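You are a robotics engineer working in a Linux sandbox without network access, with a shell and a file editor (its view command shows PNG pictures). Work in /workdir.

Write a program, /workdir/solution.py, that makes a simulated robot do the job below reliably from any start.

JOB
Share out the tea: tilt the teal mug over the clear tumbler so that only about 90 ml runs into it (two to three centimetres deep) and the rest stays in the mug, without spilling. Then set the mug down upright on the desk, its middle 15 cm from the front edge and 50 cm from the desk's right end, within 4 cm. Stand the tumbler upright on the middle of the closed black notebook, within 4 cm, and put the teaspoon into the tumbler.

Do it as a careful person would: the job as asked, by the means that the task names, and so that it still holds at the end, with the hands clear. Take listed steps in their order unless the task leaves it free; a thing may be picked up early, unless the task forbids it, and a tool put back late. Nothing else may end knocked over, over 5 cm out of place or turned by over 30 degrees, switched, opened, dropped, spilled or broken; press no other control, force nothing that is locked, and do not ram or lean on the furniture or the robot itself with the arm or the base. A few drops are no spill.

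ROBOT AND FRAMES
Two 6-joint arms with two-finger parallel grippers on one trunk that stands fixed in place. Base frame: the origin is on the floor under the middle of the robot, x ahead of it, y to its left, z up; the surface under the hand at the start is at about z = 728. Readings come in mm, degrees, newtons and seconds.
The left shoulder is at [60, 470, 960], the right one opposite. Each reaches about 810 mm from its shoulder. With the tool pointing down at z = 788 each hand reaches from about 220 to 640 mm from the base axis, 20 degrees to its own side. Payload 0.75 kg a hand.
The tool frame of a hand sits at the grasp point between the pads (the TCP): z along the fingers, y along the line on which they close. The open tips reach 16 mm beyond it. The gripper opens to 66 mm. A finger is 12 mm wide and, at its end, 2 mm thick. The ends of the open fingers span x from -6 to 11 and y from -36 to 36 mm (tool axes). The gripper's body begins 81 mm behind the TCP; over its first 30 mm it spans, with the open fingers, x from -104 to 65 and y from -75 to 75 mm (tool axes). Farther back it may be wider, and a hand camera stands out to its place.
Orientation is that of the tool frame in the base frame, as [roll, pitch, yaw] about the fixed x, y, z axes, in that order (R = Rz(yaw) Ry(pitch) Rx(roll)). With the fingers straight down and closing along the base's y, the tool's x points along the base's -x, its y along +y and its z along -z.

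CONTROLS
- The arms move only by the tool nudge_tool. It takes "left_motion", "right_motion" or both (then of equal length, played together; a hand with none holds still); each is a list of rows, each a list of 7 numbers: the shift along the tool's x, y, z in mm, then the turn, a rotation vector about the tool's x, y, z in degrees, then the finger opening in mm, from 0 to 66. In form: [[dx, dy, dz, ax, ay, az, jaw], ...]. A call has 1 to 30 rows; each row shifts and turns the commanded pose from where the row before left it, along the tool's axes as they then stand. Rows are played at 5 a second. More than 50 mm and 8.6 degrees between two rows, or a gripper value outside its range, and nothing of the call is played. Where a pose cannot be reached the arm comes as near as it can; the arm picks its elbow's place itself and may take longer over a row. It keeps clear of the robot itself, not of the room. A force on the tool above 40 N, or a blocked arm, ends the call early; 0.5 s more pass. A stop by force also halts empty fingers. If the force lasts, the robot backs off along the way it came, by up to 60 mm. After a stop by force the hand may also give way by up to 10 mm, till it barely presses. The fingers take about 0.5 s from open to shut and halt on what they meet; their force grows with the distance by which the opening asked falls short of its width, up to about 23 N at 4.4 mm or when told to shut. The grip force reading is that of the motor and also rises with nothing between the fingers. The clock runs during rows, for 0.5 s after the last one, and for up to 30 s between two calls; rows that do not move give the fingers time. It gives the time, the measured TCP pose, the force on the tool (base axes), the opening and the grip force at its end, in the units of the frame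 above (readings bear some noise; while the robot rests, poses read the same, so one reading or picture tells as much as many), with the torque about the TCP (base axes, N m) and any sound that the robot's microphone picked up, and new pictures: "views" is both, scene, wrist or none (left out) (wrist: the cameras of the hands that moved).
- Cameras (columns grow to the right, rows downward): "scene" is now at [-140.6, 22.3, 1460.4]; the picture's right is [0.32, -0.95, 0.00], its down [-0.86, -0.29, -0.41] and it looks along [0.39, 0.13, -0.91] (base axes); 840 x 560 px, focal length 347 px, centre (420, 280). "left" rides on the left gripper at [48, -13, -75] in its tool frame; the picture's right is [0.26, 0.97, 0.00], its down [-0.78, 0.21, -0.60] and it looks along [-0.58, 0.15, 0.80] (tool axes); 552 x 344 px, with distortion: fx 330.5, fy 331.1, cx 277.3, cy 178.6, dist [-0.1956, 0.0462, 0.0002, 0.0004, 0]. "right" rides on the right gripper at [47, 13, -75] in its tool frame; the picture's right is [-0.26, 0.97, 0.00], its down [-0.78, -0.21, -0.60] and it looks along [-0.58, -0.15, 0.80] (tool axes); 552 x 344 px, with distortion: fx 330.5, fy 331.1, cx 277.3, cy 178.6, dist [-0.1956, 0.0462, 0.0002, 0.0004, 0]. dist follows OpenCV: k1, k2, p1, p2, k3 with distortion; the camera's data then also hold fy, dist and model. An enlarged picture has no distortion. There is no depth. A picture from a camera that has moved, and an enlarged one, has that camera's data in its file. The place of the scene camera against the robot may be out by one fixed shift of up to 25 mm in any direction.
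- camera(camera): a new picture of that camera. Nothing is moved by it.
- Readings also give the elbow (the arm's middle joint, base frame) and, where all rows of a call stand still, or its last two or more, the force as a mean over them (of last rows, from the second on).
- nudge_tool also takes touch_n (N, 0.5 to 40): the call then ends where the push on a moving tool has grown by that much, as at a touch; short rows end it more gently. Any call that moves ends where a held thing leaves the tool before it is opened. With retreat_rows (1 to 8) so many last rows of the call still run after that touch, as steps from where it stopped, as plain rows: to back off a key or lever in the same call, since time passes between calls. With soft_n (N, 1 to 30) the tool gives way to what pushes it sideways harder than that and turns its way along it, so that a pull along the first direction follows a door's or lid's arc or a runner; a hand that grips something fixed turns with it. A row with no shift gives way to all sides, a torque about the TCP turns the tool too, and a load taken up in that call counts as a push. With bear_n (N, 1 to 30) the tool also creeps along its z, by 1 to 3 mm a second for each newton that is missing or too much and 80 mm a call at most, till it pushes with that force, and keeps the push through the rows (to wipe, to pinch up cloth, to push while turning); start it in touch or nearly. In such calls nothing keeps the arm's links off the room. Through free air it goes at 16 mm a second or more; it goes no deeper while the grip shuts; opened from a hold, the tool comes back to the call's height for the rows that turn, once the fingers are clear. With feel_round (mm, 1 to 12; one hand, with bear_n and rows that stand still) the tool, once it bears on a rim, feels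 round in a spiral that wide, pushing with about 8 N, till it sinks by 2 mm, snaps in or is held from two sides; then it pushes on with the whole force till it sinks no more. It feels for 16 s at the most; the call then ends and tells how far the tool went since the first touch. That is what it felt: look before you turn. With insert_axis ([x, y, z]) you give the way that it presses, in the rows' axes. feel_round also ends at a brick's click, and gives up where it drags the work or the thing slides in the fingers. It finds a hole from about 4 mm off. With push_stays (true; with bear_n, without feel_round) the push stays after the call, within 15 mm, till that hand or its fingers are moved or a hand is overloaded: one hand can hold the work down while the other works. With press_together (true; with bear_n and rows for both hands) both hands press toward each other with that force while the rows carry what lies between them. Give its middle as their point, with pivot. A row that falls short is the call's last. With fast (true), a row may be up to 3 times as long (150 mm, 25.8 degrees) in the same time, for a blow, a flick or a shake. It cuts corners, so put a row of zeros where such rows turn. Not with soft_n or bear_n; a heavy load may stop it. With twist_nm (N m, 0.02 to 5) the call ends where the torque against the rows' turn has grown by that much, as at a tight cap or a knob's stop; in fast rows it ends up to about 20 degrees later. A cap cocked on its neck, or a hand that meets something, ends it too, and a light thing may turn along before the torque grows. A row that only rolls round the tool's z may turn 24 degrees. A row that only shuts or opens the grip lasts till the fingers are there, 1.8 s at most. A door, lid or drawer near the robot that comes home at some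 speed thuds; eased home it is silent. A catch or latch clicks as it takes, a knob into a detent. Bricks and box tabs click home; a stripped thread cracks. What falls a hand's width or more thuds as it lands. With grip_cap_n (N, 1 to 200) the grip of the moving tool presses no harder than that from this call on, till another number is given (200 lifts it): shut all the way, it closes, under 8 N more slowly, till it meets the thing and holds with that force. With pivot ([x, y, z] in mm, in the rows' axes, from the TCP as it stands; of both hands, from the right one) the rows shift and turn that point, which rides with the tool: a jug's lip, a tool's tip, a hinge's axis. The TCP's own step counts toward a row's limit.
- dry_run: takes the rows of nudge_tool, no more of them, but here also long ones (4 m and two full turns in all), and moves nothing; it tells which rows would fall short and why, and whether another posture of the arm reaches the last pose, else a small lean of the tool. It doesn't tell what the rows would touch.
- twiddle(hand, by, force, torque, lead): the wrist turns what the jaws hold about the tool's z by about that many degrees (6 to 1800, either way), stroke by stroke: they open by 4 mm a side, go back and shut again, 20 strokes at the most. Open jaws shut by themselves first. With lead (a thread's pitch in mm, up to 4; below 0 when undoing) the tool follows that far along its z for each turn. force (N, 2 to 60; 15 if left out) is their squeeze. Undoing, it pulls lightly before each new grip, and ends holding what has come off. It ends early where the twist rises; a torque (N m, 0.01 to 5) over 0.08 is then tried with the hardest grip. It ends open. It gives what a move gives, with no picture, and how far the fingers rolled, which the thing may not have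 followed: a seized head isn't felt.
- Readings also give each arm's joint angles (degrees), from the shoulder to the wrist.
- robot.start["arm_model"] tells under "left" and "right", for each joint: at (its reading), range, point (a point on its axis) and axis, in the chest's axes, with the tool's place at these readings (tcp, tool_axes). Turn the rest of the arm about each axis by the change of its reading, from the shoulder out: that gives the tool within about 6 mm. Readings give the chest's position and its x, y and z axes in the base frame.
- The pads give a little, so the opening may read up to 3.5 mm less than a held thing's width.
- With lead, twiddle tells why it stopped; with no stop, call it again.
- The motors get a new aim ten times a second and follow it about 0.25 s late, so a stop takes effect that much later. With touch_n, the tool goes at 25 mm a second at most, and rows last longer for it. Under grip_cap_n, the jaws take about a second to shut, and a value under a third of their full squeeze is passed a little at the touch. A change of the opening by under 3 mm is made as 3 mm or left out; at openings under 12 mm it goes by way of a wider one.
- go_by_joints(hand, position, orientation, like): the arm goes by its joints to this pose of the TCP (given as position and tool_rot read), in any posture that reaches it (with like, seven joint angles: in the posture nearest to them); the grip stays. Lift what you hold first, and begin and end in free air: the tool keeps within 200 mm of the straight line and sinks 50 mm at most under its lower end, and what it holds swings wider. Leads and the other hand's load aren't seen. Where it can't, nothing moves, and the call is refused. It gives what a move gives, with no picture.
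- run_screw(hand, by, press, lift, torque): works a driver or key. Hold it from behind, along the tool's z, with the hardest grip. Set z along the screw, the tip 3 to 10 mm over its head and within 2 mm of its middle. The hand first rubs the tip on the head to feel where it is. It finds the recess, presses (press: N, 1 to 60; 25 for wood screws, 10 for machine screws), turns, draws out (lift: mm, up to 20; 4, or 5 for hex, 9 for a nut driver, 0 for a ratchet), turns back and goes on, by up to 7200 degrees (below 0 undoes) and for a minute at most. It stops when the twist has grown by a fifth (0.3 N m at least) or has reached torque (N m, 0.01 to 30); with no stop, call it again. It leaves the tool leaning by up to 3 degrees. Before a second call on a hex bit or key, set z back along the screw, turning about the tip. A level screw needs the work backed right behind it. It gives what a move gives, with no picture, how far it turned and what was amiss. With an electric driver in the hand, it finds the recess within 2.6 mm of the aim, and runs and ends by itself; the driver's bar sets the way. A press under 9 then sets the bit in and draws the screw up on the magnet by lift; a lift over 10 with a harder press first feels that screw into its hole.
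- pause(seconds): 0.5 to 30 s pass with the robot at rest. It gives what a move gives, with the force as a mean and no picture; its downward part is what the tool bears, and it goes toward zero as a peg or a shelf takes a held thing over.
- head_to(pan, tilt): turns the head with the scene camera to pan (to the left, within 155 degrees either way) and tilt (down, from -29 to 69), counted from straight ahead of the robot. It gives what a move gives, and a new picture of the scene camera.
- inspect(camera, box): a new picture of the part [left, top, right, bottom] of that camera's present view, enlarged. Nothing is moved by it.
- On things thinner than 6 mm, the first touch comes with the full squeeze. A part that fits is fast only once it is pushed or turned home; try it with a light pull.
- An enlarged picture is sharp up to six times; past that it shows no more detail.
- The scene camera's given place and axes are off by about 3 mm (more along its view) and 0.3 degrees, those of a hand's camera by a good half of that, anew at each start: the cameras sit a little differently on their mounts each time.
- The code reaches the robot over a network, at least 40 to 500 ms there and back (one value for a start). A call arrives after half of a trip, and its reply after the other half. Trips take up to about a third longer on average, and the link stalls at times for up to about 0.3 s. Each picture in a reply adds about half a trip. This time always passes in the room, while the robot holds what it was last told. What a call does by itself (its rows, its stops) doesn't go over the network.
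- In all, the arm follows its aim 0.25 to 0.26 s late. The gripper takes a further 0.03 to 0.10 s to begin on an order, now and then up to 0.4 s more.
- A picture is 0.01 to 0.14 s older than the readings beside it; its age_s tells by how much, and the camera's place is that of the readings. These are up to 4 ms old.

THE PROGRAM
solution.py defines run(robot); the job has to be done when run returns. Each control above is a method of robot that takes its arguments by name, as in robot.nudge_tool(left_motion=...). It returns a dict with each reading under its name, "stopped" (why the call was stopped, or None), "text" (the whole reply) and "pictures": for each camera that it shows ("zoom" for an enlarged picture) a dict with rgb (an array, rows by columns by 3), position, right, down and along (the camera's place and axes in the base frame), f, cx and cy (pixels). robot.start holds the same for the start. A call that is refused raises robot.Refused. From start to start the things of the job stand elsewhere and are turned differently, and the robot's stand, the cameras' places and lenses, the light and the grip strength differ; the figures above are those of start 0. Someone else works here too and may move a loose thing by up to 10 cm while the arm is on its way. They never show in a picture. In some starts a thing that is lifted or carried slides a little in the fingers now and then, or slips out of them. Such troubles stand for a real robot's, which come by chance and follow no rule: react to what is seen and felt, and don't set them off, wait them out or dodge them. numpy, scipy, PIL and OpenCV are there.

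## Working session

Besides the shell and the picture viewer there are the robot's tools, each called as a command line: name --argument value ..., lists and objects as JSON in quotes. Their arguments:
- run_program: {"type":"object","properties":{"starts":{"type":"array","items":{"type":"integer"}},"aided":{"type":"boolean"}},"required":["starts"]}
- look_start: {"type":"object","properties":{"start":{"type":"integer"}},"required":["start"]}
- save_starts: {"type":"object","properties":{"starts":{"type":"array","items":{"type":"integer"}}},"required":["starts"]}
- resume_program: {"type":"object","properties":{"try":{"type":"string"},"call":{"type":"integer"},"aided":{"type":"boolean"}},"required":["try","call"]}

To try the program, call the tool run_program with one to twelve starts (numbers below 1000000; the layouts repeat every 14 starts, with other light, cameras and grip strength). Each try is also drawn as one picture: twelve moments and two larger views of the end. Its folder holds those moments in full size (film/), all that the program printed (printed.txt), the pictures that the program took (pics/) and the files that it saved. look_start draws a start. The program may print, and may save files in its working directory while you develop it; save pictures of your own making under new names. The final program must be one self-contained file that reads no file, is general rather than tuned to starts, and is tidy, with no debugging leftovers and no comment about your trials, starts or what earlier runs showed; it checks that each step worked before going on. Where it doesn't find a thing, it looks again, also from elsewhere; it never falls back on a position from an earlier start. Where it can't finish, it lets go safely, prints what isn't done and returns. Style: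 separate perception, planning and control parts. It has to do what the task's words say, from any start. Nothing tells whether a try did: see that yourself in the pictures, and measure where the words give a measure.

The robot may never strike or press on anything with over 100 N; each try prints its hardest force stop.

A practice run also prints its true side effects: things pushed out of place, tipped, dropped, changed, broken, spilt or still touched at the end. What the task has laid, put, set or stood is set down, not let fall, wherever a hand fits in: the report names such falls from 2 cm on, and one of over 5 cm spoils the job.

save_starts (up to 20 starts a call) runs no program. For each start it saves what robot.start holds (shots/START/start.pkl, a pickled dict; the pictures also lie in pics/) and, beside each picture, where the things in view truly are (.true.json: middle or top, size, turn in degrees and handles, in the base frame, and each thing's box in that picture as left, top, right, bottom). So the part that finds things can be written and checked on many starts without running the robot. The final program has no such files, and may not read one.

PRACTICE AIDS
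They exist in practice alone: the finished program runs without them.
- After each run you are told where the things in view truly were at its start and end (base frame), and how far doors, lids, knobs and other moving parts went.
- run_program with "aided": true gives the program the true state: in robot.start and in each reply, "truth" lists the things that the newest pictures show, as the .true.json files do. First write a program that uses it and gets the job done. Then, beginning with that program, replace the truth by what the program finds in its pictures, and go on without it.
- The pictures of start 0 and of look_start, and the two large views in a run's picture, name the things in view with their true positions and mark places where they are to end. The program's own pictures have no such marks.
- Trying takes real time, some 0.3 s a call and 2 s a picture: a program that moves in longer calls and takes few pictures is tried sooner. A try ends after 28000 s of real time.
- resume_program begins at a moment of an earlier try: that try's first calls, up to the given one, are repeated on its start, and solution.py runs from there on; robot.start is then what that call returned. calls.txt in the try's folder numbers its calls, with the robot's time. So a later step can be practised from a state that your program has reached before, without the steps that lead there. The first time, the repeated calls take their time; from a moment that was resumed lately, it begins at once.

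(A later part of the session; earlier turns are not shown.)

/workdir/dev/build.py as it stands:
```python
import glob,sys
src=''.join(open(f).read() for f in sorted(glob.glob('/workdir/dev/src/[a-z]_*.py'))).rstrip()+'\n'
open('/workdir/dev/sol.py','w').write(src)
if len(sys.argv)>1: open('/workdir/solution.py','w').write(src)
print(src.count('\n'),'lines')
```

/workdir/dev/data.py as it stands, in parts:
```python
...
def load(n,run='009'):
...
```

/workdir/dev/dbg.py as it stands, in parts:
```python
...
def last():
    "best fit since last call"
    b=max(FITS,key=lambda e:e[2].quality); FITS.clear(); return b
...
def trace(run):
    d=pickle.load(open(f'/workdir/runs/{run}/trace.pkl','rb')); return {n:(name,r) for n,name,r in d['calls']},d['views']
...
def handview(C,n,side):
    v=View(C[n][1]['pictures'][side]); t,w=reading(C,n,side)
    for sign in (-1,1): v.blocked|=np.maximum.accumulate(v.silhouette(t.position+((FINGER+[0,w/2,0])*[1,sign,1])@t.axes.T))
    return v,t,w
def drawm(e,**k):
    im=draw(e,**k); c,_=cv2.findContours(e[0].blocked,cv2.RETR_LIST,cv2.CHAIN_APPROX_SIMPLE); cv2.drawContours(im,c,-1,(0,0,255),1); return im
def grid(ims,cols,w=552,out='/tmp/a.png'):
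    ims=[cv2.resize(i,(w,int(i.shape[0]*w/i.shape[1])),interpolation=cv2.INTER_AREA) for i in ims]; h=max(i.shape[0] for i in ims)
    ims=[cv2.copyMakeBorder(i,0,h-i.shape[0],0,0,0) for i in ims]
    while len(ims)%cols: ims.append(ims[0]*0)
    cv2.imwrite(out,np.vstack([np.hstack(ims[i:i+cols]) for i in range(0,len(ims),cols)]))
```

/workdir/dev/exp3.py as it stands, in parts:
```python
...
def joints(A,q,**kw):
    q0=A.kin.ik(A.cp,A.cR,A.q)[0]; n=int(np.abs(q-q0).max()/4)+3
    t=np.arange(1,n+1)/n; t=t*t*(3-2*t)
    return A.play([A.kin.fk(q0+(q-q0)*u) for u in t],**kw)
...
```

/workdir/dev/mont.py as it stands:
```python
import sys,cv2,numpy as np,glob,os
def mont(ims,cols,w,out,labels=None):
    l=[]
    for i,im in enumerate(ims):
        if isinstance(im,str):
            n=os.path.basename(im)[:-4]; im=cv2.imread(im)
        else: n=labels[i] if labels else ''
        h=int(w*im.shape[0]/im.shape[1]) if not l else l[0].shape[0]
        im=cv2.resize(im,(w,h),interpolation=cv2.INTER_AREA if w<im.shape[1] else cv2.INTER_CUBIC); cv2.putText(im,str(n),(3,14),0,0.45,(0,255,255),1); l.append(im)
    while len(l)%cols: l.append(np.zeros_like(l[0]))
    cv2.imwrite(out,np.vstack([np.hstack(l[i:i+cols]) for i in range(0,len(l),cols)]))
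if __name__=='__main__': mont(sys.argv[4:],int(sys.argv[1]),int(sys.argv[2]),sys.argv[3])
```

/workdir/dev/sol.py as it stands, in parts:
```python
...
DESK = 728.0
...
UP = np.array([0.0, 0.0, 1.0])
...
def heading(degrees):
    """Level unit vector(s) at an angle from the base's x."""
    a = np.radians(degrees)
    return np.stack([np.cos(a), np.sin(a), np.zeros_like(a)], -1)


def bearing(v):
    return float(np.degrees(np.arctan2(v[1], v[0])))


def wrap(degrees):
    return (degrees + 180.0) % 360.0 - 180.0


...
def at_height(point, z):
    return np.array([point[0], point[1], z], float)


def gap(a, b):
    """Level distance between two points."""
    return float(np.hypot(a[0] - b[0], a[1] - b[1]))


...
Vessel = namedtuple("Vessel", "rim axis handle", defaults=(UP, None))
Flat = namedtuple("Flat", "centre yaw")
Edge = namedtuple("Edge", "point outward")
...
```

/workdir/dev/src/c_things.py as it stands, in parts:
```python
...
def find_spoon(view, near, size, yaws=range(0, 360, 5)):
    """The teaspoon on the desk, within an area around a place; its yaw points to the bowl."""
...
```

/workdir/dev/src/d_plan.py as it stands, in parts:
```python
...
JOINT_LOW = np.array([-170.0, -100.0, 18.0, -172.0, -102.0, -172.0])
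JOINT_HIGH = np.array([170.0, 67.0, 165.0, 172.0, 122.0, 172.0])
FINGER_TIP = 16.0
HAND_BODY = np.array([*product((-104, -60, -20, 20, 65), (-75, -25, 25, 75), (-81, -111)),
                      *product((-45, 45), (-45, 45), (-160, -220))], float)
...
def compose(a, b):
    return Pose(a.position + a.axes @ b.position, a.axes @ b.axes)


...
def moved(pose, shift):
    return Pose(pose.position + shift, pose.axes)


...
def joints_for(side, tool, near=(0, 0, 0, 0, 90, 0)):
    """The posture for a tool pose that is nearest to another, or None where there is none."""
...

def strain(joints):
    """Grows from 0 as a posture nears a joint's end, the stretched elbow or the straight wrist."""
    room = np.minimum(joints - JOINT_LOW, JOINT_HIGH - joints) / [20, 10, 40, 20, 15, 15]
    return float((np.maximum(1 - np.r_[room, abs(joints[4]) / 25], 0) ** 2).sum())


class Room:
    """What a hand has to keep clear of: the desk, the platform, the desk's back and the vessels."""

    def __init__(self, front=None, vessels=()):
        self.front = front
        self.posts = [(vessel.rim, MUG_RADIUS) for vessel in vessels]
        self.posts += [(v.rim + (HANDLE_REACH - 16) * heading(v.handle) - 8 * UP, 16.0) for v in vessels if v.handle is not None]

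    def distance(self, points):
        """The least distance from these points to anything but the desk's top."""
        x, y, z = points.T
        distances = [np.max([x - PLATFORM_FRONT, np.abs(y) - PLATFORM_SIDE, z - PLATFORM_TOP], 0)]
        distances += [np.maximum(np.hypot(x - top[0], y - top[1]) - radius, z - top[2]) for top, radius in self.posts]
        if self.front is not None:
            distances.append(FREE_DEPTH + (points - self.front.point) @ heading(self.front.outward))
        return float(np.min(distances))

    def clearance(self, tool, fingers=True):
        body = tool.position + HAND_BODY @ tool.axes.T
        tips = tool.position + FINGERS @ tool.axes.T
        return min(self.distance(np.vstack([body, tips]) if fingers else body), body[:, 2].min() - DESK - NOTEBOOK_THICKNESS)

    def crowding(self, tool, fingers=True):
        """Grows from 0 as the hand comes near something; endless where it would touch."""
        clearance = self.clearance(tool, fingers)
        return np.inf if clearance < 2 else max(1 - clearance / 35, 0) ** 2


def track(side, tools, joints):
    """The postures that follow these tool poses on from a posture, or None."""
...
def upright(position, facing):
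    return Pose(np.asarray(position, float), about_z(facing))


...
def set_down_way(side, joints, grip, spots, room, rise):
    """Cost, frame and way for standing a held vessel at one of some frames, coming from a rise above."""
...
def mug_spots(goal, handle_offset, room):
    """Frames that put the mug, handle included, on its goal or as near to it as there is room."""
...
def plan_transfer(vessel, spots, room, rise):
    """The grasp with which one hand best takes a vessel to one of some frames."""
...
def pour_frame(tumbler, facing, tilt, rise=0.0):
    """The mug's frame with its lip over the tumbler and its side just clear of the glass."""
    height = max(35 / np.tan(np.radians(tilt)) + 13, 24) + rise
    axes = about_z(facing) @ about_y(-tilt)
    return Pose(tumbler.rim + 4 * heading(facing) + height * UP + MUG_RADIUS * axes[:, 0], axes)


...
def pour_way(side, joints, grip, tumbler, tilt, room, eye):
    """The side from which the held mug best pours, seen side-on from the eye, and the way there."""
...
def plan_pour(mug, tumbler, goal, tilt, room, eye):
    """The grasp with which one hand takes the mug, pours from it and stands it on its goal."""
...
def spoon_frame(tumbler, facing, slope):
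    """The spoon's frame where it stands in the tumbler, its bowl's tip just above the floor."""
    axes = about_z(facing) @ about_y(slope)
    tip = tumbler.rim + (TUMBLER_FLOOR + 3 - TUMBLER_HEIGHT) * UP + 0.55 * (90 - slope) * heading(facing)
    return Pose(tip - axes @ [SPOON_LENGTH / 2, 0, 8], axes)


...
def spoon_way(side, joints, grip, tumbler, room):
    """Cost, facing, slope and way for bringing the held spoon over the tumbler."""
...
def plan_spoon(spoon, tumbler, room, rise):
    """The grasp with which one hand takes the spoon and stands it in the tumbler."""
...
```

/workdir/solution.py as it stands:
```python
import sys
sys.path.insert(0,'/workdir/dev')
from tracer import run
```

```bash
cd /workdir/runs; cut -c1-150 015_start3/log.txt | sed -n '/^take_vessel/,/cannot rise/p' | grep -v '^\(left\|right\)_' | head -75; cut -c1-150 015_start2/log.txt | sed -n '/^put_spoon/,/MISHAP/p' | head -12; cd ../dev; python mont.py 4 414 /tmp/a.png $(ls ../runs/015_start3/pics/*_right.png | tail -5) $(ls ../runs/015_start3/pics/*_zoom.png | tail -1) $(ls ../runs/015_start2/pics/*_left.png | tail -2) ../runs/015_start3/film/{08,09,10,11}*
```

```text
take_vessel [19] mug[407.0, -176.0, 775.0]/176.0/0 tum[445.0, -37.0, 774.0]/7.0/0 not[378.0, 135.0, 734.0]/93.0/0 tea[452.0, 296.0, 735.0]/-56.0/0
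  [20] r n=19 at [ 434.5 -139.2  875.6] err [-3.9  5.8 -3.4] w=40.0 t=51
  [21] find_rim: rim[ 421.2 -171.3  823.5] tilt 1.4@-146 h177 q=0.76 pic=21
  [22] r n=6 at [ 434.3 -138.4  846.3] err [-1.1 -0.6  0.8] w=40.0 t=53
  [23] find_rim: rim[ 420.9 -171.9  823.9] tilt 1.8@-133 h177 q=0.79 pic=23
  [24] r n=6 at [ 435.8 -139.3  815.7] err [ 0.7 -0.9 -0.2] w=40.0 t=56
  [25] find_rim: rim[ 420.  -172.5  824.9] tilt 1.2@-136 h177 q=0.79 pic=25
  [26] r n=3 at [ 433.7 -137.2  806.7] err [-0.5  1.8  1.8] w=40.0 t=58
  [27] r n=3 at [ 433.2 -137.   806.1] err [-0.6 -0.4 -0.1] w=4.6 t=59
STOPPED stopped in row 9 (right hand): the held thing left the tool; the commanded pose is now the measured one | clock: 62.4
  [28] r n=14 at [ 433.6 -138.   889.7] err [  0.4  -1.  -37.1] w=0.0 t=62
MISHAP in take_vessel the right arm stopped: stopped in row 9 (right hand): the held thing left the tool; the commanded pose is now the measured one
MISHAP in share_tea the right arm stopped: stopped in row 9 (right hand): the held thing left the tool; the commanded pose is now the measured one
recover [28] mug[422.0, -134.0, 775.0]/169.0/0 tum[445.0, -37.0, 774.0]/7.0/0 not[378.0, 135.0, 734.0]/93.0/0 tea[452.0, 296.0, 735.0]/-56.0/0
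  [29] r n=3 at [ 433.6 -138.1  889.6] err [-0.1 -0.3  0.5] w=32.0 t=64
  [30] r n=4 at [ 433.  -139.1  913.8] err [-0.6 -1.  -4.2] w=32.0 t=66
  [31] r n=18 at [ 290.7 -422.1 1052.7] err [-1.9 -1.5  3.6] w=32.0 t=70
share_tea [31] mug[422.0, -134.0, 775.0]/169.0/0 tum[445.0, -37.0, 774.0]/7.0/0 not[378.0, 135.0, 734.0]/93.0/0 tea[452.0, 296.0, 735.0]/-56.0/0
  [33] find_mug: rim[ 439.2 -139.6  824. ] tilt 0.0@0 h171 q=0.93 pic=33
  [34] find_tumbler: rim[444.7 -39.3 818.7] tilt 0.0@0 hNone q=0.88 pic=34
  [34] plan_pour: right face -119 lean -0 q=0.00
take_vessel [34] mug[422.0, -134.0, 775.0]/169.0/0 tum[445.0, -37.0, 774.0]/7.0/0 not[378.0, 135.0, 734.0]/93.0/0 tea[452.0, 296.0, 735.0]/-56.0/0
  [35] r n=20 at [ 387.7 -310.9  993. ] err [-1.5  1.6 -1.7] w=40.0 t=76
  [36] r n=20 at [ 421.2 -169.3  876.5] err [-0.3  2.2 -2.5] w=40.0 t=81
  [37] find_rim: rim[ 441.9 -133.9  826.5] tilt 1.8@-86 h171 q=1.00 pic=37
  [38] r n=6 at [ 422.6 -166.6  849.3] err [-1.6 -0.9  0.8] w=40.0 t=84
  [39] find_rim: rim[ 441.1 -134.8  826.5] tilt 1.6@-88 h171 q=0.96 pic=39
  [40] r n=6 at [ 421.9 -166.7  819.4] err [-1.5 -0.1  0.9] w=40.0 t=86
  [41] find_rim: rim[ 440.6 -135.3  826.7] tilt 1.3@-91 h171 q=0.94 pic=41
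  [42] r n=3 at [ 423.3 -166.9  807.1] err [0.3 0.3 0.4] w=40.0 t=88
  [43] r n=3 at [ 422.6 -166.3  806.3] err [-0.9  0.8 -0.1] w=5.3 t=90
  [44] r n=14 at [ 421.2 -168.9  919.1] err [-1.4 -2.6 -7.9] w=4.6 t=93
  [45] find_held_rim: rim[ 442.8 -138.8  935.5] tilt 2.3@84 hNone q=0.99 pic=45
  grip [ 36.4   0.  -17.7] [ -0.6  -1.8 -57.3] drift [1.5 4.3 2.7]
pour [45] mug[424.0, -137.0, 883.0]/159.0/4 tum[445.0, -37.0, 774.0]/7.0/0 not[378.0, 135.0, 734.0]/93.0/0 tea[452.0, 296.0, 735.0]/-56.0/0
  [46] r n=20 at [404.2 -59.9 936.9] err [ 1.2 -0.2  5.4] w=4.6 t=99
STOPPED stopped in row 15 (right hand): the force on the tool passed its limit at 40 N (the readings are from after the stop); the commanded pose is n
  [47] r n=20 at [419.9  11.9 929.5] err [-11.6 -23.7 -25.9] w=4.4 t=103
MISHAP in pour the right arm stopped: stopped in row 15 (right hand): the force on the tool passed its limit at 40 N (the readings are from after the 
MISHAP in share_tea the right arm stopped: stopped in row 15 (right hand): the force on the tool passed its limit at 40 N (the readings are from after
recover [47] mug[444.0, 2.0, 883.0]/40.0/25 tum[445.0, -37.0, 774.0]/7.0/0 not[378.0, 135.0, 734.0]/93.0/0 tea[452.0, 296.0, 735.0]/-56.0/0
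put_back [47] mug[444.0, 2.0, 883.0]/40.0/25 tum[445.0, -37.0, 774.0]/7.0/0 not[378.0, 135.0, 734.0]/93.0/0 tea[452.0, 296.0, 735.0]/-56.0/0
  [48] r n=5 at [419.    9.6 954.2] err [-0.9 -2.3 -5.3] w=4.4 t=105
stand_mug [48] mug[444.0, -1.0, 908.0]/40.0/24 tum[445.0, -37.0, 774.0]/7.0/0 not[378.0, 135.0, 734.0]/93.0/0 tea[452.0, 296.0, 735.0]/-56.0/0
STOPPED stopped in row 9 (right hand): the force on the tool passed its limit at 40 N (the readings are from after the stop); the commanded pose is no
  [49] r n=26 at [411.3 -14.9 935.5] err [  0.1 144.6   8.5] w=4.4 t=107
MISHAP in stand_mug the right arm stopped: stopped in row 9 (right hand): the force on the tool passed its limit at 40 N (the readings are from after 
MISHAP in put_back the right arm stopped: stopped in row 9 (right hand): the force on the tool passed its limit at 40 N (the readings are from after t
MISHAP in recover the right arm stopped: stopped in row 9 (right hand): the force on the tool passed its limit at 40 N (the readings are from after th
recover [49] mug[440.0, -25.0, 892.0]/53.0/16 tum[445.0, -37.0, 774.0]/7.0/0 not[378.0, 135.0, 734.0]/93.0/0 tea[452.0, 296.0, 735.0]/-56.0/0
put_back [49] mug[440.0, -25.0, 892.0]/53.0/16 tum[445.0, -37.0, 774.0]/7.0/0 not[378.0, 135.0, 734.0]/93.0/0 tea[452.0, 296.0, 735.0]/-56.0/0
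  [50] r n=5 at [412.2 -14.  959.3] err [ 0.9  0.9 -6.2] w=4.4 t=109
stand_mug [50] mug[441.0, -26.0, 916.0]/53.0/16 tum[445.0, -37.0, 774.0]/7.0/0 not[378.0, 135.0, 734.0]/93.0/0 tea[452.0, 296.0, 735.0]/-56.0/0
STOPPED stopped in row 4 (right hand): the force on the tool passed its limit at 40 N (the readings are from after the stop); the commanded pose is no
  [51] r n=22 at [411.7 -18.6 936.9] err [  0.5 140.9   9.9] w=4.4 t=111
MISHAP in stand_mug the right arm stopped: stopped in row 4 (right hand): the force on the tool passed its limit at 40 N (the readings are from after 
MISHAP in put_back the right arm stopped: stopped in row 4 (right hand): the force on the tool passed its limit at 40 N (the readings are from after t
MISHAP in recover the right arm stopped: stopped in row 4 (right hand): the force on the tool passed its limit at 40 N (the readings are from after th
recover [51] mug[441.0, -31.0, 894.0]/55.0/15 tum[445.0, -37.0, 774.0]/7.0/0 not[378.0, 135.0, 734.0]/93.0/0 tea[452.0, 296.0, 735.0]/-56.0/0
put_back [51] mug[441.0, -31.0, 894.0]/55.0/15 tum[445.0, -37.0, 774.0]/7.0/0 not[378.0, 135.0, 734.0]/93.0/0 tea[452.0, 296.0, 735.0]/-56.0/0
  [52] r n=3 at [412.2 -18.3 943.5] err [ 0.5  0.3 -5.4] w=4.4 t=112
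stand_mug [52] mug[439.0, -33.0, 900.0]/54.0/16 tum[445.0, -37.0, 774.0]/7.0/0 not[378.0, 135.0, 734.0]/93.0/0 tea[452.0, 296.0, 735.0]/-56.0/0
STOPPED stopped in row 4 (right hand): the force on the tool passed its limit at 40 N (the readings are from after the stop); the commanded pose is no
  [53] r n=22 at [409.2 -21.9 912.9] err [ -2.  137.6 -14.1] w=4.2 t=114
MISHAP in stand_mug the right arm stopped: stopped in row 4 (right hand): the force on the tool passed its limit at 40 N (the readings are from after 
MISHAP in put_back the right arm stopped: stopped in row 4 (right hand): the force on the tool passed its limit at 40 N (the readings are from after t
MISHAP in recover the right arm stopped: stopped in row 4 (right hand): the force on the tool passed its limit at 40 N (the readings are from after th
recover [53] mug[434.0, -39.0, 869.0]/56.0/22 tum[445.0, -37.0, 774.0]/7.0/0 not[378.0, 135.0, 734.0]/93.0/0 tea[452.0, 296.0, 735.0]/-56.0/0
put_back [53] mug[434.0, -39.0, 869.0]/56.0/22 tum[445.0, -37.0, 774.0]/7.0/0 not[378.0, 135.0, 734.0]/93.0/0 tea[452.0, 296.0, 735.0]/-56.0/0
MISHAP in put_back the arm cannot rise
put_spoon [98] mug[355.0, -281.0, 775.0]/-145.0/0 tum[386.0, 136.0, 787.0]/151.0/0 not[383.0, 137.0, 734.0]/-100.0/0 tea[364.0, 315.0, 735.0]/103.0/0
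  [99] find_spoon: [365.4 313.  728. ] yaw 102 q=0.91 m=0.88 pic=99
  [99] plan_spoon: left face 102 lean -0 q=0.00
take_spoon [99] mug[355.0, -281.0, 775.0]/-145.0/0 tum[386.0, 136.0, 787.0]/151.0/0 not[383.0, 137.0, 734.0]/-100.0/0 tea[364.0, 315.0, 735.0]/103.0/0
  [100] l n=27 at [374.2 247.2 812.9] err [-3.5 -7.1 -1.1] w=66.0 t=207
  [101] find_spoon: [360.2 298.7 728. ] yaw 105 q=0.79 m=0.82 pic=101
  [102] l n=8 at [368.6 263.9 773.5] err [-0.8 -1.1 -0.5] w=50.0 t=210
  [103] find_spoon: None q=0.80 m=0.10 pic=103
MISHAP in take_spoon the teaspoon is not where it was
put_spoon [109] mug[355.0, -281.0, 775.0]/-145.0/0 tum[386.0, 136.0, 787.0]/151.0/0 not[383.0, 137.0, 734.0]/-100.0/0 tea[364.0, 315.0, 735.0]/103.0/0
  [110] find_spoon: [365.3 313.  728. ] yaw 102 q=0.92 m=0.88 pic=110
  [110] plan_spoon: left face 102 lean -0 q=0.00
```

View /tmp/a.png

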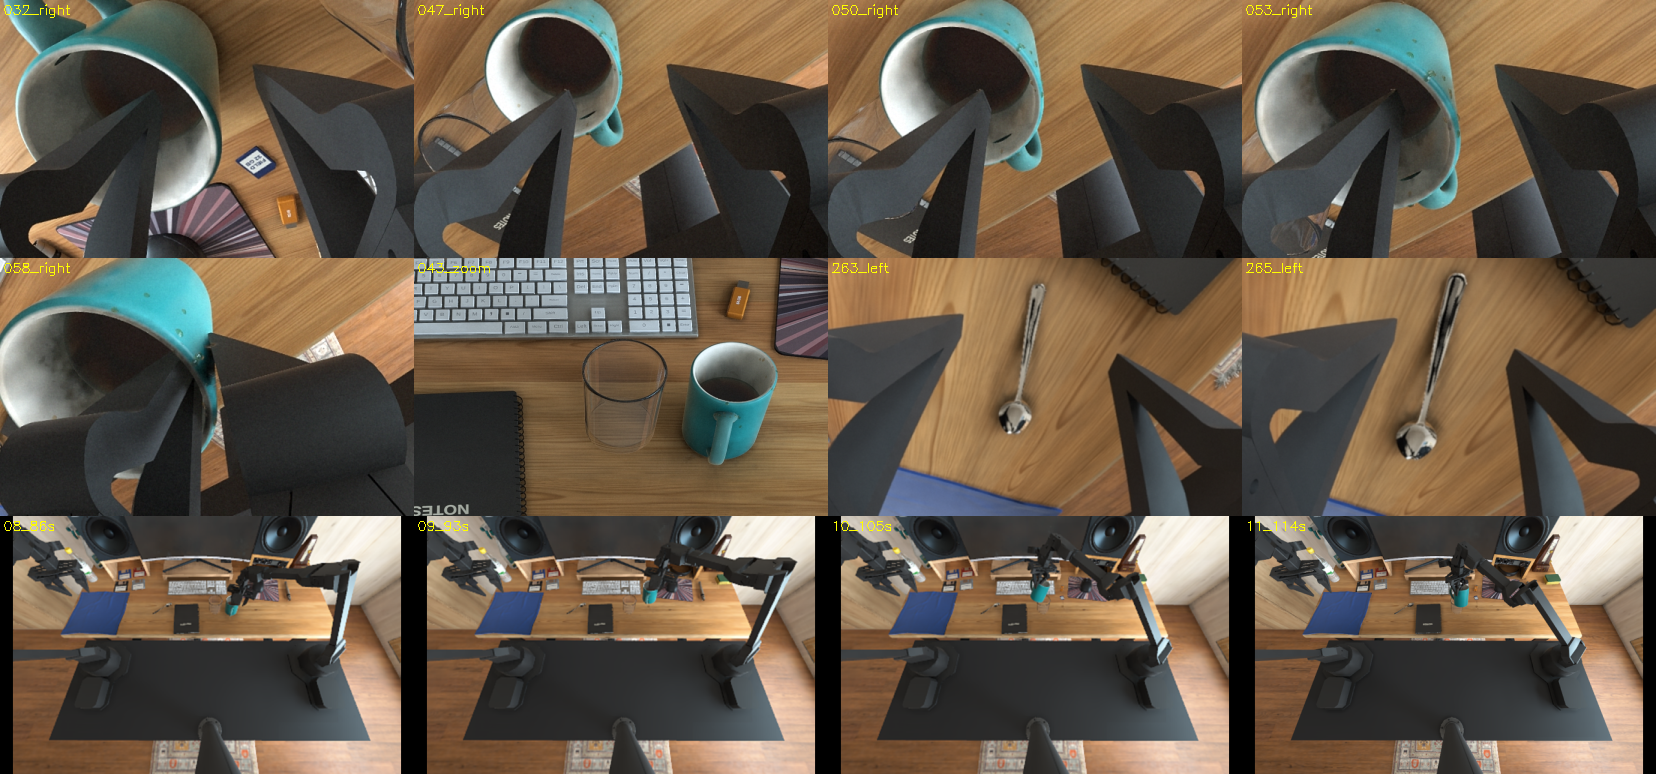

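```bash
cd /workdir/dev; cat > t7.py <<'E'
from dbg import *
import sys
C,_=trace(sys.argv[1]); a,b=int(sys.argv[2]),int(sys.argv[3]); s=sys.argv[4]
for n,(name,r) in C.items():
    if a<=n<=b and name=='nudge_tool':
        print(n,r[s+'_position'],r[s+'_tool_rot'],'F',r[s+'_force'],'T',r[s+'_torque'],r[s+'_width'],'q',r[s+'_joint angles'])
E
python t7.py 015_start3 43 53 right; python - <<'E'
import sys; sys.path.insert(0,'/workdir/dev')
from dbg import *
C,_=trace('015_start3'); print(C[47][1]['text'][:1500]); print(C[0+1][1].keys())
E
```

```text
43 [422.6, -166.3, 806.3] [-179.9, 0.4, -28.9] F [6.6, 6.3, 6.3] T [-0.06, 0.13, 0.06] 5.3 q [39.8, 35.4, 0.0, 87.8, 0.4, 56.9, -111.6]
44 [421.2, -168.9, 919.1] [178.7, 0.8, -29.1] F [1.1, 1.4, -13.7] T [0.07, -0.16, -0.02] 4.6 q [39.7, 26.5, 0.0, 79.7, 0.2, 75.3, -111.3]
46 [404.2, -59.9, 936.9] [170.8, 2.4, -98.2] F [-7.6, -8.2, -3.4] T [-0.26, 0.25, 0.07] 4.6 q [46.7, 42.4, 0.0, 49.0, 8.9, 92.0, -35.3]
47 [419.9, 11.9, 929.5] [155.4, 2.4, -148.3] F [-1.1, -2.0, -2.4] T [0.09, 0.2, 0.01] 4.4 q [45.7, 50.4, 0.0, 38.6, 23.5, 83.1, 12.1]
48 [419.0, 9.6, 954.2] [155.9, 2.1, -148.0] F [-24.3, -24.6, -9.9] T [0.4, -0.06, -0.08] 4.4 q [45.7, 50.7, 0.0, 33.0, 22.9, 88.4, 14.2]
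49 [411.3, -14.9, 935.5] [164.0, 0.9, -134.6] F [-22.2, -23.6, -8.6] T [0.04, -0.04, 0.03] 4.4 q [46.9, 50.2, 0.0, 35.8, 16.0, 92.6, 2.2]
50 [412.2, -14.0, 959.3] [164.0, 0.3, -135.1] F [-20.5, -22.4, -8.8] T [0.24, -0.23, -0.04] 4.4 q [46.9, 53.8, 0.0, 24.3, 16.2, 100.7, 5.1]
51 [411.7, -18.6, 936.9] [165.8, -1.7, -133.3] F [-21.0, -22.1, -9.1] T [0.26, -0.21, -0.02] 4.4 q [47.2, 54.6, 0.0, 26.8, 14.4, 100.0, 2.9]
52 [412.2, -18.3, 943.5] [165.5, -2.4, -133.5] F [-13.7, -14.2, -6.1] T [0.22, -0.2, -0.07] 4.4 q [47.0, 58.3, 0.0, 18.3, 15.1, 105.2, 4.6]
53 [409.2, -21.9, 912.9] [166.0, -5.2, -132.3] F [-19.0, -19.7, -5.8] T [0.2, -0.23, -0.03] 4.2 q [47.2, 58.3, 0.0, 24.2, 14.3, 102.4, 2.6]
clock: 103.0
left_position: [290.1, 519.7, 1047.9]
left_tool_rot: [-178.8, 0.1, -167.8]
left_force: [-0.4, 0.0, 0.6]
left_torque: [0.02, -0.01, 0.01]
left_width: 66.0
left_grasp_force: 0.1
left_joint angles: [-13.2, -23.4, 0.0, 115.6, 1.2, 87.8, -1.1]
left_elbow: [-3.1, 455.1, 1259.0]
right_position: [419.9, 11.9, 929.5]
right_tool_rot: [155.4, 2.4, -148.3]
right_force: [-1.1, -2.0, -2.4]
right_torque: [0.09, 0.2, 0.01]
right_width: 4.4
right_grasp_force: 25.9
right_joint angles: [45.7, 50.4, 0.0, 38.6, 23.5, 83.1, 12.1]
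right_elbow: [247.8, -277.1, 1106.1]
right joints allow a turn about the tool's z of: [160.0, -180.0]
chest position: [0.0, -0.1, 960.0]
chest axes: [[1.0, 0.0, -0.0001], [0.0, 1.0, 0.0], [0.0001, 0.0, 1.0]]
head pan, tilt: [-0.1, 66.0]
stops so far: 1, the hardest at 40 N
stopped in row 15 (right hand): the force on the tool passed its limit at 40 N (the readings are from after the stop); the commanded pose is now the measured one
dict_keys(['stopped', 'text', 'clock', 'left_position', 'left_tool_rot', 'left_force', 'left_torque', 'left_width', 'left_grasp_force', 'left_joint angles', 'left_elbow', 'right_position', 'right_tool_rot', 'right_force', 'right_torque', 'right_width', 'right_grasp_force', 'right_joint angles', 'right_elbow', "left joints allow a turn about the tool's z of", 'chest position', 'chest axes', 'head pan, tilt', 'truth', 'pictures'])
```

```bash
cd /workdir/dev; cat > t10.py <<'E'
from dbg import *
import os
R=[]
for d in sorted(glob.glob('../runs/01[3-9]*')):
    C,_=trace(os.path.basename(d))
    for n,(name,r) in C.items():
        if name=='nudge_tool':
            for s in ('left','right'):
                if r[s+'_position'][2]>850: R.append((r[s+'_joint angles'][3],np.linalg.norm(r[s+'_force'])))
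R=np.array(R)
for a in range(10,130,10):
    m=(R[:,0]>=a)&(R[:,0]<a+10)
    if m.any(): print(a,m.sum(),np.percentile(R[m,1],[50,90,100]))
E
python t10.py; cat t6.py; python - <<'E'
import pickle,numpy as np
L=pickle.load(open('/workdir/dev/layouts.pkl','rb'))
print(type(L)); 
for k in (L if isinstance(L,dict) else range(len(L))): print(k,str(L[k])[:330]); break
E
```

```text
10 1 [20.7 20.7 20.7]
20 3 [31.6 31.8 31.8]
30 7 [12.1 34.5 36. ]
40 5 [ 8.1 24.1 32.4]
50 12 [25.3 30.3 33.5]
60 15 [ 8.  23.8 24.8]
70 26 [16.9 21.1 24.7]
80 18 [11.4 17.2 18. ]
90 38 [14.1 19.8 21.3]
100 62 [10.3 16.4 19.9]
110 578 [ 2.  11.1 18.8]
from dbg import *
L=pickle.load(open('layouts.pkl','rb')); eye=np.array([-130,0,1460.])
np.set_printoptions(precision=0)
def desc(g):
    t=compose(g.frame,g.grip); return f"{g.side[0]} face {bearing(g.frame.axes[:,0]):4.0f} lean {np.degrees(np.arcsin(-t.axes[2,0])):3.0f} flip {g.grip.axes[0,1]:2.0f}"
for i,T in L.items():
    t0=time.time(); m=T['mug']; mug=Vessel(at_height(np.array(m['centre'])-19*heading(m['yaw']),824),UP,m['yaw']); tum=Vessel(at_height(T['tumbler']['centre'],818.7))
    G=T['desk front']['yaw']; d=np.array(T['desk front']['top']); front=Edge(d+130*heading(G-90),G-90); goal=d+20*heading(G+90)+170*heading(G)
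    room=Room(front,[tum]); g=plan_pour(mug,tum,goal,35,Room(front),eye)
    q=joints_for(g.side,moved(compose(g.frame,g.grip),120*UP)); c,f,way=pour_way(g.side,q,g.grip,tum,35,room,eye)
    ho=wrap(mug.handle-bearing(g.frame.axes[:,0])); c2,fr,w2=set_down_way(g.side,way[-1],g.grip,mug_spots(goal,ho,room),room,120)
    s=f"{i:2} MUG {desc(g)} pour {c:.1f} {f} set {c2:.1f} {gap(fr.position,goal):.0f}"
    mug2=Vessel(fr.position,UP,bearing(fr.axes[:,0])+ho); room=Room(front,[mug2]); nb=at_height(T['notebook']['centre'],741+90.7)
    spots=[(0,upright(nb,a)) for a in range(0,360,15)]; g=plan_transfer(tum,spots,room,55)
    if g:
        q=joints_for(g.side,moved(compose(g.frame,g.grip),55*UP)); c,fr,w=set_down_way(g.side,q,g.grip,spots,room,55); s+=f" | TUM {desc(g)} {posture_cost(g.side,compose(g.frame,g.grip),room,55):.1f} {c:.1f}"
    else: s+=' | TUM none'
    tum2=Vessel(nb); room=Room(front,[mug2,tum2]); sp=Flat(at_height(T['teaspoon']['centre'],DESK),T['teaspoon']['yaw']); g=plan_spoon(sp,tum2,room,130)
    if g:
        q=joints_for(g.side,moved(compose(g.frame,g.grip),130*UP)); c,f,sl,w=spoon_way(g.side,q,g.grip,tum2,room); t=compose(spoon_frame(tum2,f,sl),g.grip)
        s+=f" | SP {desc(g)[:20]} {posture_cost(g.side,compose(g.frame,g.grip),room,130):.1f} in {c:.1f} f{f} s{sl} clr{room.clearance(t,False):.0f}"
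    else: s+=' | SP none'
    print(s,f'{time.time()-t0:.0f}s')
<class 'dict'>
0 {'mug': {'name': 'mug', 'centre': [378.0, -285.0, 775.0], 'size': [116.0, 78.0, 95.0], 'yaw': -93.0, 'tilt': 0, 'foot_top_z': [728.0, 823.0], 'handles': [[376.0, -338.0, 783.0]], 'box': [-16, 5, 52, 91]}, 'tumbler': {'name': 'tumbler', 'centre': [289.0, -140.0, 774.0], 'size': [80.0, 78.0, 92.0], 'yaw': -37.0, 'tilt': 0, 'foot_t
```

```bash
cd /workdir/dev; python - <<'E'
p='src/d_plan.py'; s=open(p).read()
old=s[s.index('def strain(joints):'):s.index('class Room:')]
new='''def strain(joints):
    """Grows from 0 as a posture nears a joint's end, the straight wrist or the stretched elbow."""
    room = np.minimum(joints - JOINT_LOW, JOINT_HIGH - joints) / [20, 10, 15, 20, 15, 15]
    stretch = max(STRETCHED + 20 - joints[2], 0) / 20
    return float((np.maximum(1 - np.r_[room, abs(joints[4]) / 25], 0) ** 2).sum() + stretch ** 2)


'''
s=s.replace(old,new)
s=s.replace("FINGER_TIP = 16.0\n","STRETCHED = 48.0  # with the elbow straighter than this, the joints' friction alone reads as a force that stops the arm\nFINGER_TIP = 16.0\n")
open(p,'w').write(s)
E
python build.py; cat > t6.py <<'E'
from dbg import *
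import sys
from multiprocessing import Pool
L=pickle.load(open('layouts.pkl','rb')); eye=np.array([-130,0,1460.])
np.set_printoptions(precision=0)
def desc(g):
    t=compose(g.frame,g.grip); return f"{g.side[0]} f{bearing(g.frame.axes[:,0]):4.0f} l{np.degrees(np.arcsin(-t.axes[2,0])):3.0f} e{joints_for(g.side,t)[2]:3.0f}"
def one(a):
    i,seed=a; T=L[i]; rng=np.random.default_rng(seed*100+i)
    def P(k):
        c=np.array(T[k]['centre'],float)
        return c+(rng.uniform(40,100)*heading(rng.uniform(0,360)) if seed and k==mv else 0)
    mv=rng.choice(['mug','tumbler','notebook','teaspoon'])
    t0=time.time(); m=T['mug']; mug=Vessel(at_height(P('mug')-19*heading(m['yaw']),824),UP,m['yaw']); tum=Vessel(at_height(P('tumbler'),818.7))
    G=T['desk front']['yaw']; d=np.array(T['desk front']['top']); front=Edge(d+130*heading(G-90),G-90); goal=d+20*heading(G+90)+170*heading(G)
    s=f"{i:2} {mv[:3] if seed else ''} d{gap(mug.rim,tum.rim):.0f}"
    if gap(mug.rim,tum.rim)<85 or Room(front).distance(np.array([mug.rim,tum.rim]))<70: return None
    room=Room(front,[tum]); g=plan_pour(mug,tum,goal,35,Room(front),eye)
    if g is None: return s+' MUG none'
    q=joints_for(g.side,moved(compose(g.frame,g.grip),120*UP)); c,f,way=pour_way(g.side,q,g.grip,tum,35,room,eye)
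    pq=track(g.side,[compose(pour_frame(tum,f,t),g.grip) for t in np.linspace(43,85,8)],way[-1])
    ho=wrap(mug.handle-bearing(g.frame.axes[:,0])); r=set_down_way(g.side,way[-1],g.grip,mug_spots(goal,ho,room),room,120)
    if r is None: return s+' SET none'
    c2,fr,w2=r
    s+=f" MUG {desc(g)} pour {c:.1f} f{f} e{way[:,2].min():.0f}/{pq[:,2].min():.0f} set {c2:.1f} {gap(fr.position,goal):.0f}"
    mug2=Vessel(fr.position,UP,bearing(fr.axes[:,0])+ho); room=Room(front,[mug2]); nb=at_height(P('notebook'),741+90.7)
    spots=[(0,upright(nb,a)) for a in range(0,360,15)]; g=plan_transfer(tum,spots,room,55)
    if g:
        q=joints_for(g.side,moved(compose(g.frame,g.grip),55*UP)); c,fr,w=set_down_way(g.side,q,g.grip,spots,room,55); s+=f" | TUM {desc(g)} {c:.1f} e{w[:,2].min():.0f}"
    else: s+=' | TUM none'
    tum2=Vessel(nb); room=Room(front,[mug2,tum2]); sp=Flat(at_height(P('teaspoon'),DESK),T['teaspoon']['yaw']); g=plan_spoon(sp,tum2,room,130)
    if g:
        q=joints_for(g.side,moved(compose(g.frame,g.grip),130*UP)); c,f,sl,w=spoon_way(g.side,q,g.grip,tum2,room); t=compose(spoon_frame(tum2,f,sl),g.grip)
        s+=f" | SP {desc(g)} in {c:.1f} f{f} s{sl} e{w[:,2].min():.0f} clr{room.clearance(t,False):.0f}"
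    else: s+=' | SP none'
    return s+f' {time.time()-t0:.0f}s'
if __name__=='__main__':
    seeds=[int(a) for a in sys.argv[1:]] or [0]
    for s in Pool(4).imap(one,[(i,s) for s in seeds for i in L]):
        if s: print(s,flush=True)
E
nproc; OMP_NUM_THREADS=1 python t6.py
```

```text
1436 lines
2
 0  d155 MUG r f 157 l  0 e118 pour 0.9 f100 e100/107 set 0.0 10 | TUM r f  90 l-25 e 86 0.2 e55 | SP l f-180 l 10 e117 in 0.0 f45 s76 e56 clr47 2s
 1  d184 MUG r f -30 l  0 e103 pour 0.7 f90 e87/88 set 0.0 10 | TUM r f  45 l-15 e 76 0.8 e51 | SP l f-111 l 20 e114 in 0.0 f45 s76 e66 clr57 3s
 2  d192 MUG r f   2 l  0 e115 pour 0.7 f110 e81/81 set 0.0 10 | TUM l f 120 l  0 e 69 0.0 e66 | SP l f 103 l  0 e117 in 0.0 f45 s76 e81 clr39 2s
 3  d142 MUG r f  66 l  0 e 79 pour 1.5 f80 e48/51 set 0.0 10 | TUM l f  60 l-25 e 63 0.0 e61 | SP l f -56 l 20 e122 in 0.0 f30 s76 e67 clr57 2s
 4  d136 MUG r f 155 l  0 e116 pour 0.9 f100 e99/106 set 0.0 10 | TUM r f  90 l-35 e 78 1.0 e49 | SP l f -27 l-20 e129 in 0.5 f45 s60 e79 clr17 2s
 5  d174 MUG r f -24 l  0 e 88 pour 0.7 f100 e77/89 set 0.0 10 | TUM l f  45 l-25 e 67 0.0 e65 | SP l f -66 l-20 e131 in 0.5 f45 s60 e78 clr17 2s
 6  d152 MUG r f -87 l  0 e117 pour 0.7 f110 e71/76 set 0.0 10 | TUM l f  90 l-15 e 72 0.0 e70 | SP l f-107 l 20 e137 in 0.0 f45 s76 e71 clr57 2s
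 7  d228 MUG r f  53 l  0 e117 pour 0.7 f100 e74/74 set 0.0 10 | TUM l f  60 l-15 e 71 0.0 e68 | SP l f  -7 l  0 e127 in 0.0 f30 s76 e95 clr39 2s
 8  d124 MUG r f-138 l  0 e 95 pour 0.8 f100 e86/104 set 0.0 10 | TUM r f  75 l-35 e 81 0.4 e57 | SP l f  68 l 20 e110 in 0.0 f60 s76 e69 clr57 2s
 9  d164 MUG r f 111 l  0 e120 pour 0.6 f90 e84/84 set 0.1 10 | TUM r f-165 l-35 e 75 0.2 e64 | SP l f 135 l-20 e 46 in 0.5 f90 s60 e40 clr17 2s
10  d191 MUG r f  29 l  0 e104 pour 0.7 f100 e88/88 set 0.0 10 | TUM l f  15 l-25 e 69 0.0 e67 | SP l f -72 l 20 e126 in 0.0 f45 s76 e73 clr57 3s
11  d175 MUG r f  -8 l  0 e116 pour 0.7 f110 e79/79 set 0.0 10 | TUM l f 105 l  0 e 71 0.0 e68 | SP l f  77 l 20 e123 in 0.0 f45 s76 e75 clr57 2s
12  d199 MUG r f  -9 l  0 e108 pour 1.5 f90 e51/51 set 0.0 10 | TUM l f 105 l  0 e 72 0.0 e69 | SP l f 129 l 20 e128 in 0.0 f30 s76 e92 clr57 2s
13  d133 MUG r f 111 l  0 e100 pour 0.7 f100 e82/86 set 0.0 10 | TUM l f 165 l 15 e 71 0.0 e68 | SP l f-136 l 20 e116 in 0.0 f45 s76 e67 clr57 1s
```

```bash
cd /workdir/dev; cat > t8.py <<'E'
from dbg import *
ims=[]
C,_=trace('015_start2')
v,t,w=handview(C,103,'left'); r=find_spoon(v,np.array([360.2,298.7,728]),(30,30),105+np.arange(-12,13,3)); ims.append(drawm(last()))
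for run in ('015_start0','015_start1'):
    C,V=trace(run); ns=[n for n,(name,r) in C.items() if name=='camera' and 'left' in r['pictures']]
    for n in ns[-3:]:
        v,t,w=handview(C,n,'left'); im=v.rgb[:,:,::-1].astype(np.uint8).copy(); c,_=cv2.findContours(v.blocked,cv2.RETR_LIST,cv2.CHAIN_APPROX_SIMPLE); cv2.drawContours(im,c,-1,(0,0,255),1)
        if n!=ns[-3]: ims.append(im)
    zs=[n for n,(name,r) in C.items() if name=='inspect' and n>ns[-2]]
    print(zs,ns)
    for n in (zs[0],zs[1],zs[-2]): ims.append(C[n][1]['pictures']['zoom']['rgb'][:,:,::-1])
grid(ims,4,414)
E
python t8.py; for i in 0 1; do sed -n '/^take_spoon/,/^recover/p' ../runs/015_start$i/log.txt | cut -c1-120; done
```

```text
[121, 126, 130, 131, 132, 133] [102, 104, 114, 120, 125]
[121, 126, 130, 131, 132, 133] [101, 104, 115, 120, 125]
take_spoon [99] mug[344.0, -277.0, 775.0]/-148.0/0 tum[379.0, 75.0, 787.0]/169.0/0 not[371.0, 76.0, 734.0]/149.0/0 tea[3
  [100] l n=28 at [383.2 431.5 946.6] err [ 1.4 -5.9 -0. ] w=66.0 t=188
  [101] l n=28 at [395.2 317.8 811.2] err [-1.8 -2.9  0.8] w=66.0 t=194
  [102] find_spoon: [327.3 328.  728. ] yaw 177 q=0.82 m=0.86 pic=102
  [103] l n=9 at [364.2 325.7 776.5] err [-0.8 -0.4  0.7] w=49.9 t=197
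  [104] find_spoon: [324.5 325.3 728. ] yaw 177 q=0.85 m=0.75 pic=104
  [105] l n=4 at [361.6 323.3 757.7] err [-0.6  0.   0.9] w=32.0 t=199
  [106] l n=2 at [362.1 322.  755.2] err [-0.2 -1.   1. ] w=32.0 t=200
  [107] l n=2 at [360.8 322.4 752.3] err [-1.5 -0.6  1.1] w=32.0 t=201
  [108] l n=2 at [360.4 322.7 748.5] err [-1.9 -0.3  0.3] w=32.0 t=202
  [109] l n=2 at [359.5 323.4 745.2] err [-2.8  0.4  0. ] w=32.0 t=203
  [110] l n=2 at [359.8 323.2 744.7] err [-2.5  0.2  2.5] w=32.2 t=204
  [111] l n=2 at [360.  322.8 744.1] err [-2.3 -0.2  4.9] w=32.8 t=205
  [112] l n=2 at [360.2 322.6 744. ] err [-2.1 -0.4  7.8] w=33.0 t=206
  [113] l n=2 at [360.  323.  744.3] err [-0.4  0.4  0.5] w=32.0 t=208
  [115] l n=3 at [360.3 323.5 744.8] err [-0.1  0.9  1. ] w=7.5 t=209
  [116] l n=15 at [361.6 326.8 874.2] err [ 1.3  3.3 -0.6] w=7.5 t=213
  grip [-37.8   0.   17.8] [ 10.    0.  -56.4] drift [2.1 4.3 0. ]
  [117] l n=24 at [344.7 267.9 905.2] err [-0.7  0.9  2.8] w=7.5 t=219
  [118] l n=24 at [331.7 151.5 934.2] err [-0.7 -0.1 -2.5] w=7.5 t=224
  [119] l n=24 at [365.6  65.2 956. ] err [-1.9  1.  -4.9] w=7.5 t=230
  grip [-37.8   0.   17.8] [ 10.    0.  -56.4] drift [2.1 4.3 0. ]
  [120] find_rim: None q=0.00 pic=120
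  [122] l n=2 at [366.8  65.4 961. ] err [-0.7  1.2  0.1] w=7.5 t=232
  [123] l n=20 at [371.8  66.5 867.3] err [ 0.2 -1.8  3.3] w=7.5 t=236
  [124] l n=2 at [372.4  68.5 864.3] err [0.8 0.2 0.3] w=7.5 t=237
  [127] l n=3 at [372.3  69.  863.6] err [0.1 1.  0.1] w=31.7 t=239
  [128] l n=8 at [402.9 101.9 900.2] err [-1.5  0.5 -3.8] w=31.7 t=241
recover [128] mug[344.0, -277.0, 775.0]/-148.0/0 tum[379.0, 75.0, 787.0]/169.0/0 not[371.0, 76.0, 734.0]/149.0/0 tea[369
take_spoon [98] mug[402.0, -333.0, 775.0]/-142.0/0 tum[341.0, 61.0, 787.0]/-34.0/0 not[344.0, 60.0, 734.0]/-81.0/0 tea[3
  [99] l n=18 at [383.1 456.3 946.2] err [ 0.  -6.  -2.9] w=65.9 t=201
  [100] l n=18 at [427.  380.  806.1] err [ 0.6 -3.6  1.7] w=65.9 t=205
  [101] find_spoon: [387.6 310.5 728. ] yaw 248 q=0.73 m=0.52 pic=101
  [102] l n=9 at [400.  346.9 777.6] err [-2.9 -1.1  0.5] w=50.0 t=208
  [103] l n=2 at [403.3 348.8 778.4] err [0.4 0.8 1.3] w=50.0 t=210
  [104] find_spoon: [385.4 301.1 728. ] yaw 247 q=0.85 m=0.45 pic=104
  [105] l n=5 at [403.5 338.8 760. ] err [2.3 0.4 1.9] w=32.1 t=212
  [106] l n=2 at [402.5 337.9 757. ] err [-1.1 -0.7  0.6] w=32.1 t=213
  [107] l n=2 at [403.  337.  753.3] err [-0.6 -1.6 -0.1] w=32.1 t=214
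  [108] l n=2 at [402.  336.5 749.2] err [-1.6 -2.1 -1.2] w=32.1 t=215
  [109] l n=2 at [402.2 336.6 747.3] err [-1.4 -2.  -0.1] w=32.1 t=216
  [110] l n=2 at [402.4 337.  743.3] err [-1.2 -1.6 -1.1] w=32.1 t=218
  [111] l n=2 at [403.3 335.9 743. ] err [-0.3 -2.7  1.6] w=32.4 t=219
  [112] l n=2 at [403.6 335.9 742.9] err [ 0.  -2.7  4.5] w=32.9 t=220
  [113] l n=2 at [404.  335.6 742.8] err [ 0.4 -3.   7.4] w=33.5 t=221
  [114] l n=2 at [402.3 336.  743.7] err [-2.3  0.1  1.1] w=32.1 t=222
  [116] l n=3 at [402.7 335.7 744. ] err [-1.9 -0.2  1.4] w=7.3 t=224
  [117] l n=15 at [402.6 339.2 871.9] err [-0.1  3.5 -2.1] w=7.3 t=228
  grip [-40.5   0.   19.1] [ 19.6   0.  -53.8] drift [-10.6   0.1   0. ]
  [118] l n=26 at [329.6 191.4 922.6] err [0.6 0.8 3. ] w=7.3 t=234
  [119] l n=26 at [329.7  55.8 961. ] err [ 0.5  1.1 -2.8] w=7.3 t=240
  grip [-40.5   0.   19.1] [ 19.6   0.  -53.8] drift [-10.6   0.1   0. ]
  [120] find_rim: None q=0.00 pic=120
  [122] l n=2 at [330.   55.6 962.1] err [ 0.8  0.9 -1.7] w=7.3 t=242
  [123] l n=19 at [334.2  56.2 871.3] err [ 0.  -1.4  4.4] w=7.3 t=246
  [124] l n=2 at [333.2  57.8 866.5] err [-1.   0.2 -0.4] w=7.3 t=248
  [127] l n=3 at [332.9  57.8 865.1] err [-0.1  0.5 -1.1] w=32.4 t=250
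  [128] l n=8 at [368.6  78.5 912.4] err [-0.2  0.  -0.7] w=32.4 t=252
recover [128] mug[402.0, -333.0, 775.0]/-142.0/0 tum[341.0, 61.0, 787.0]/-34.0/0 not[344.0, 60.0, 734.0]/-81.0/0 tea[329
```

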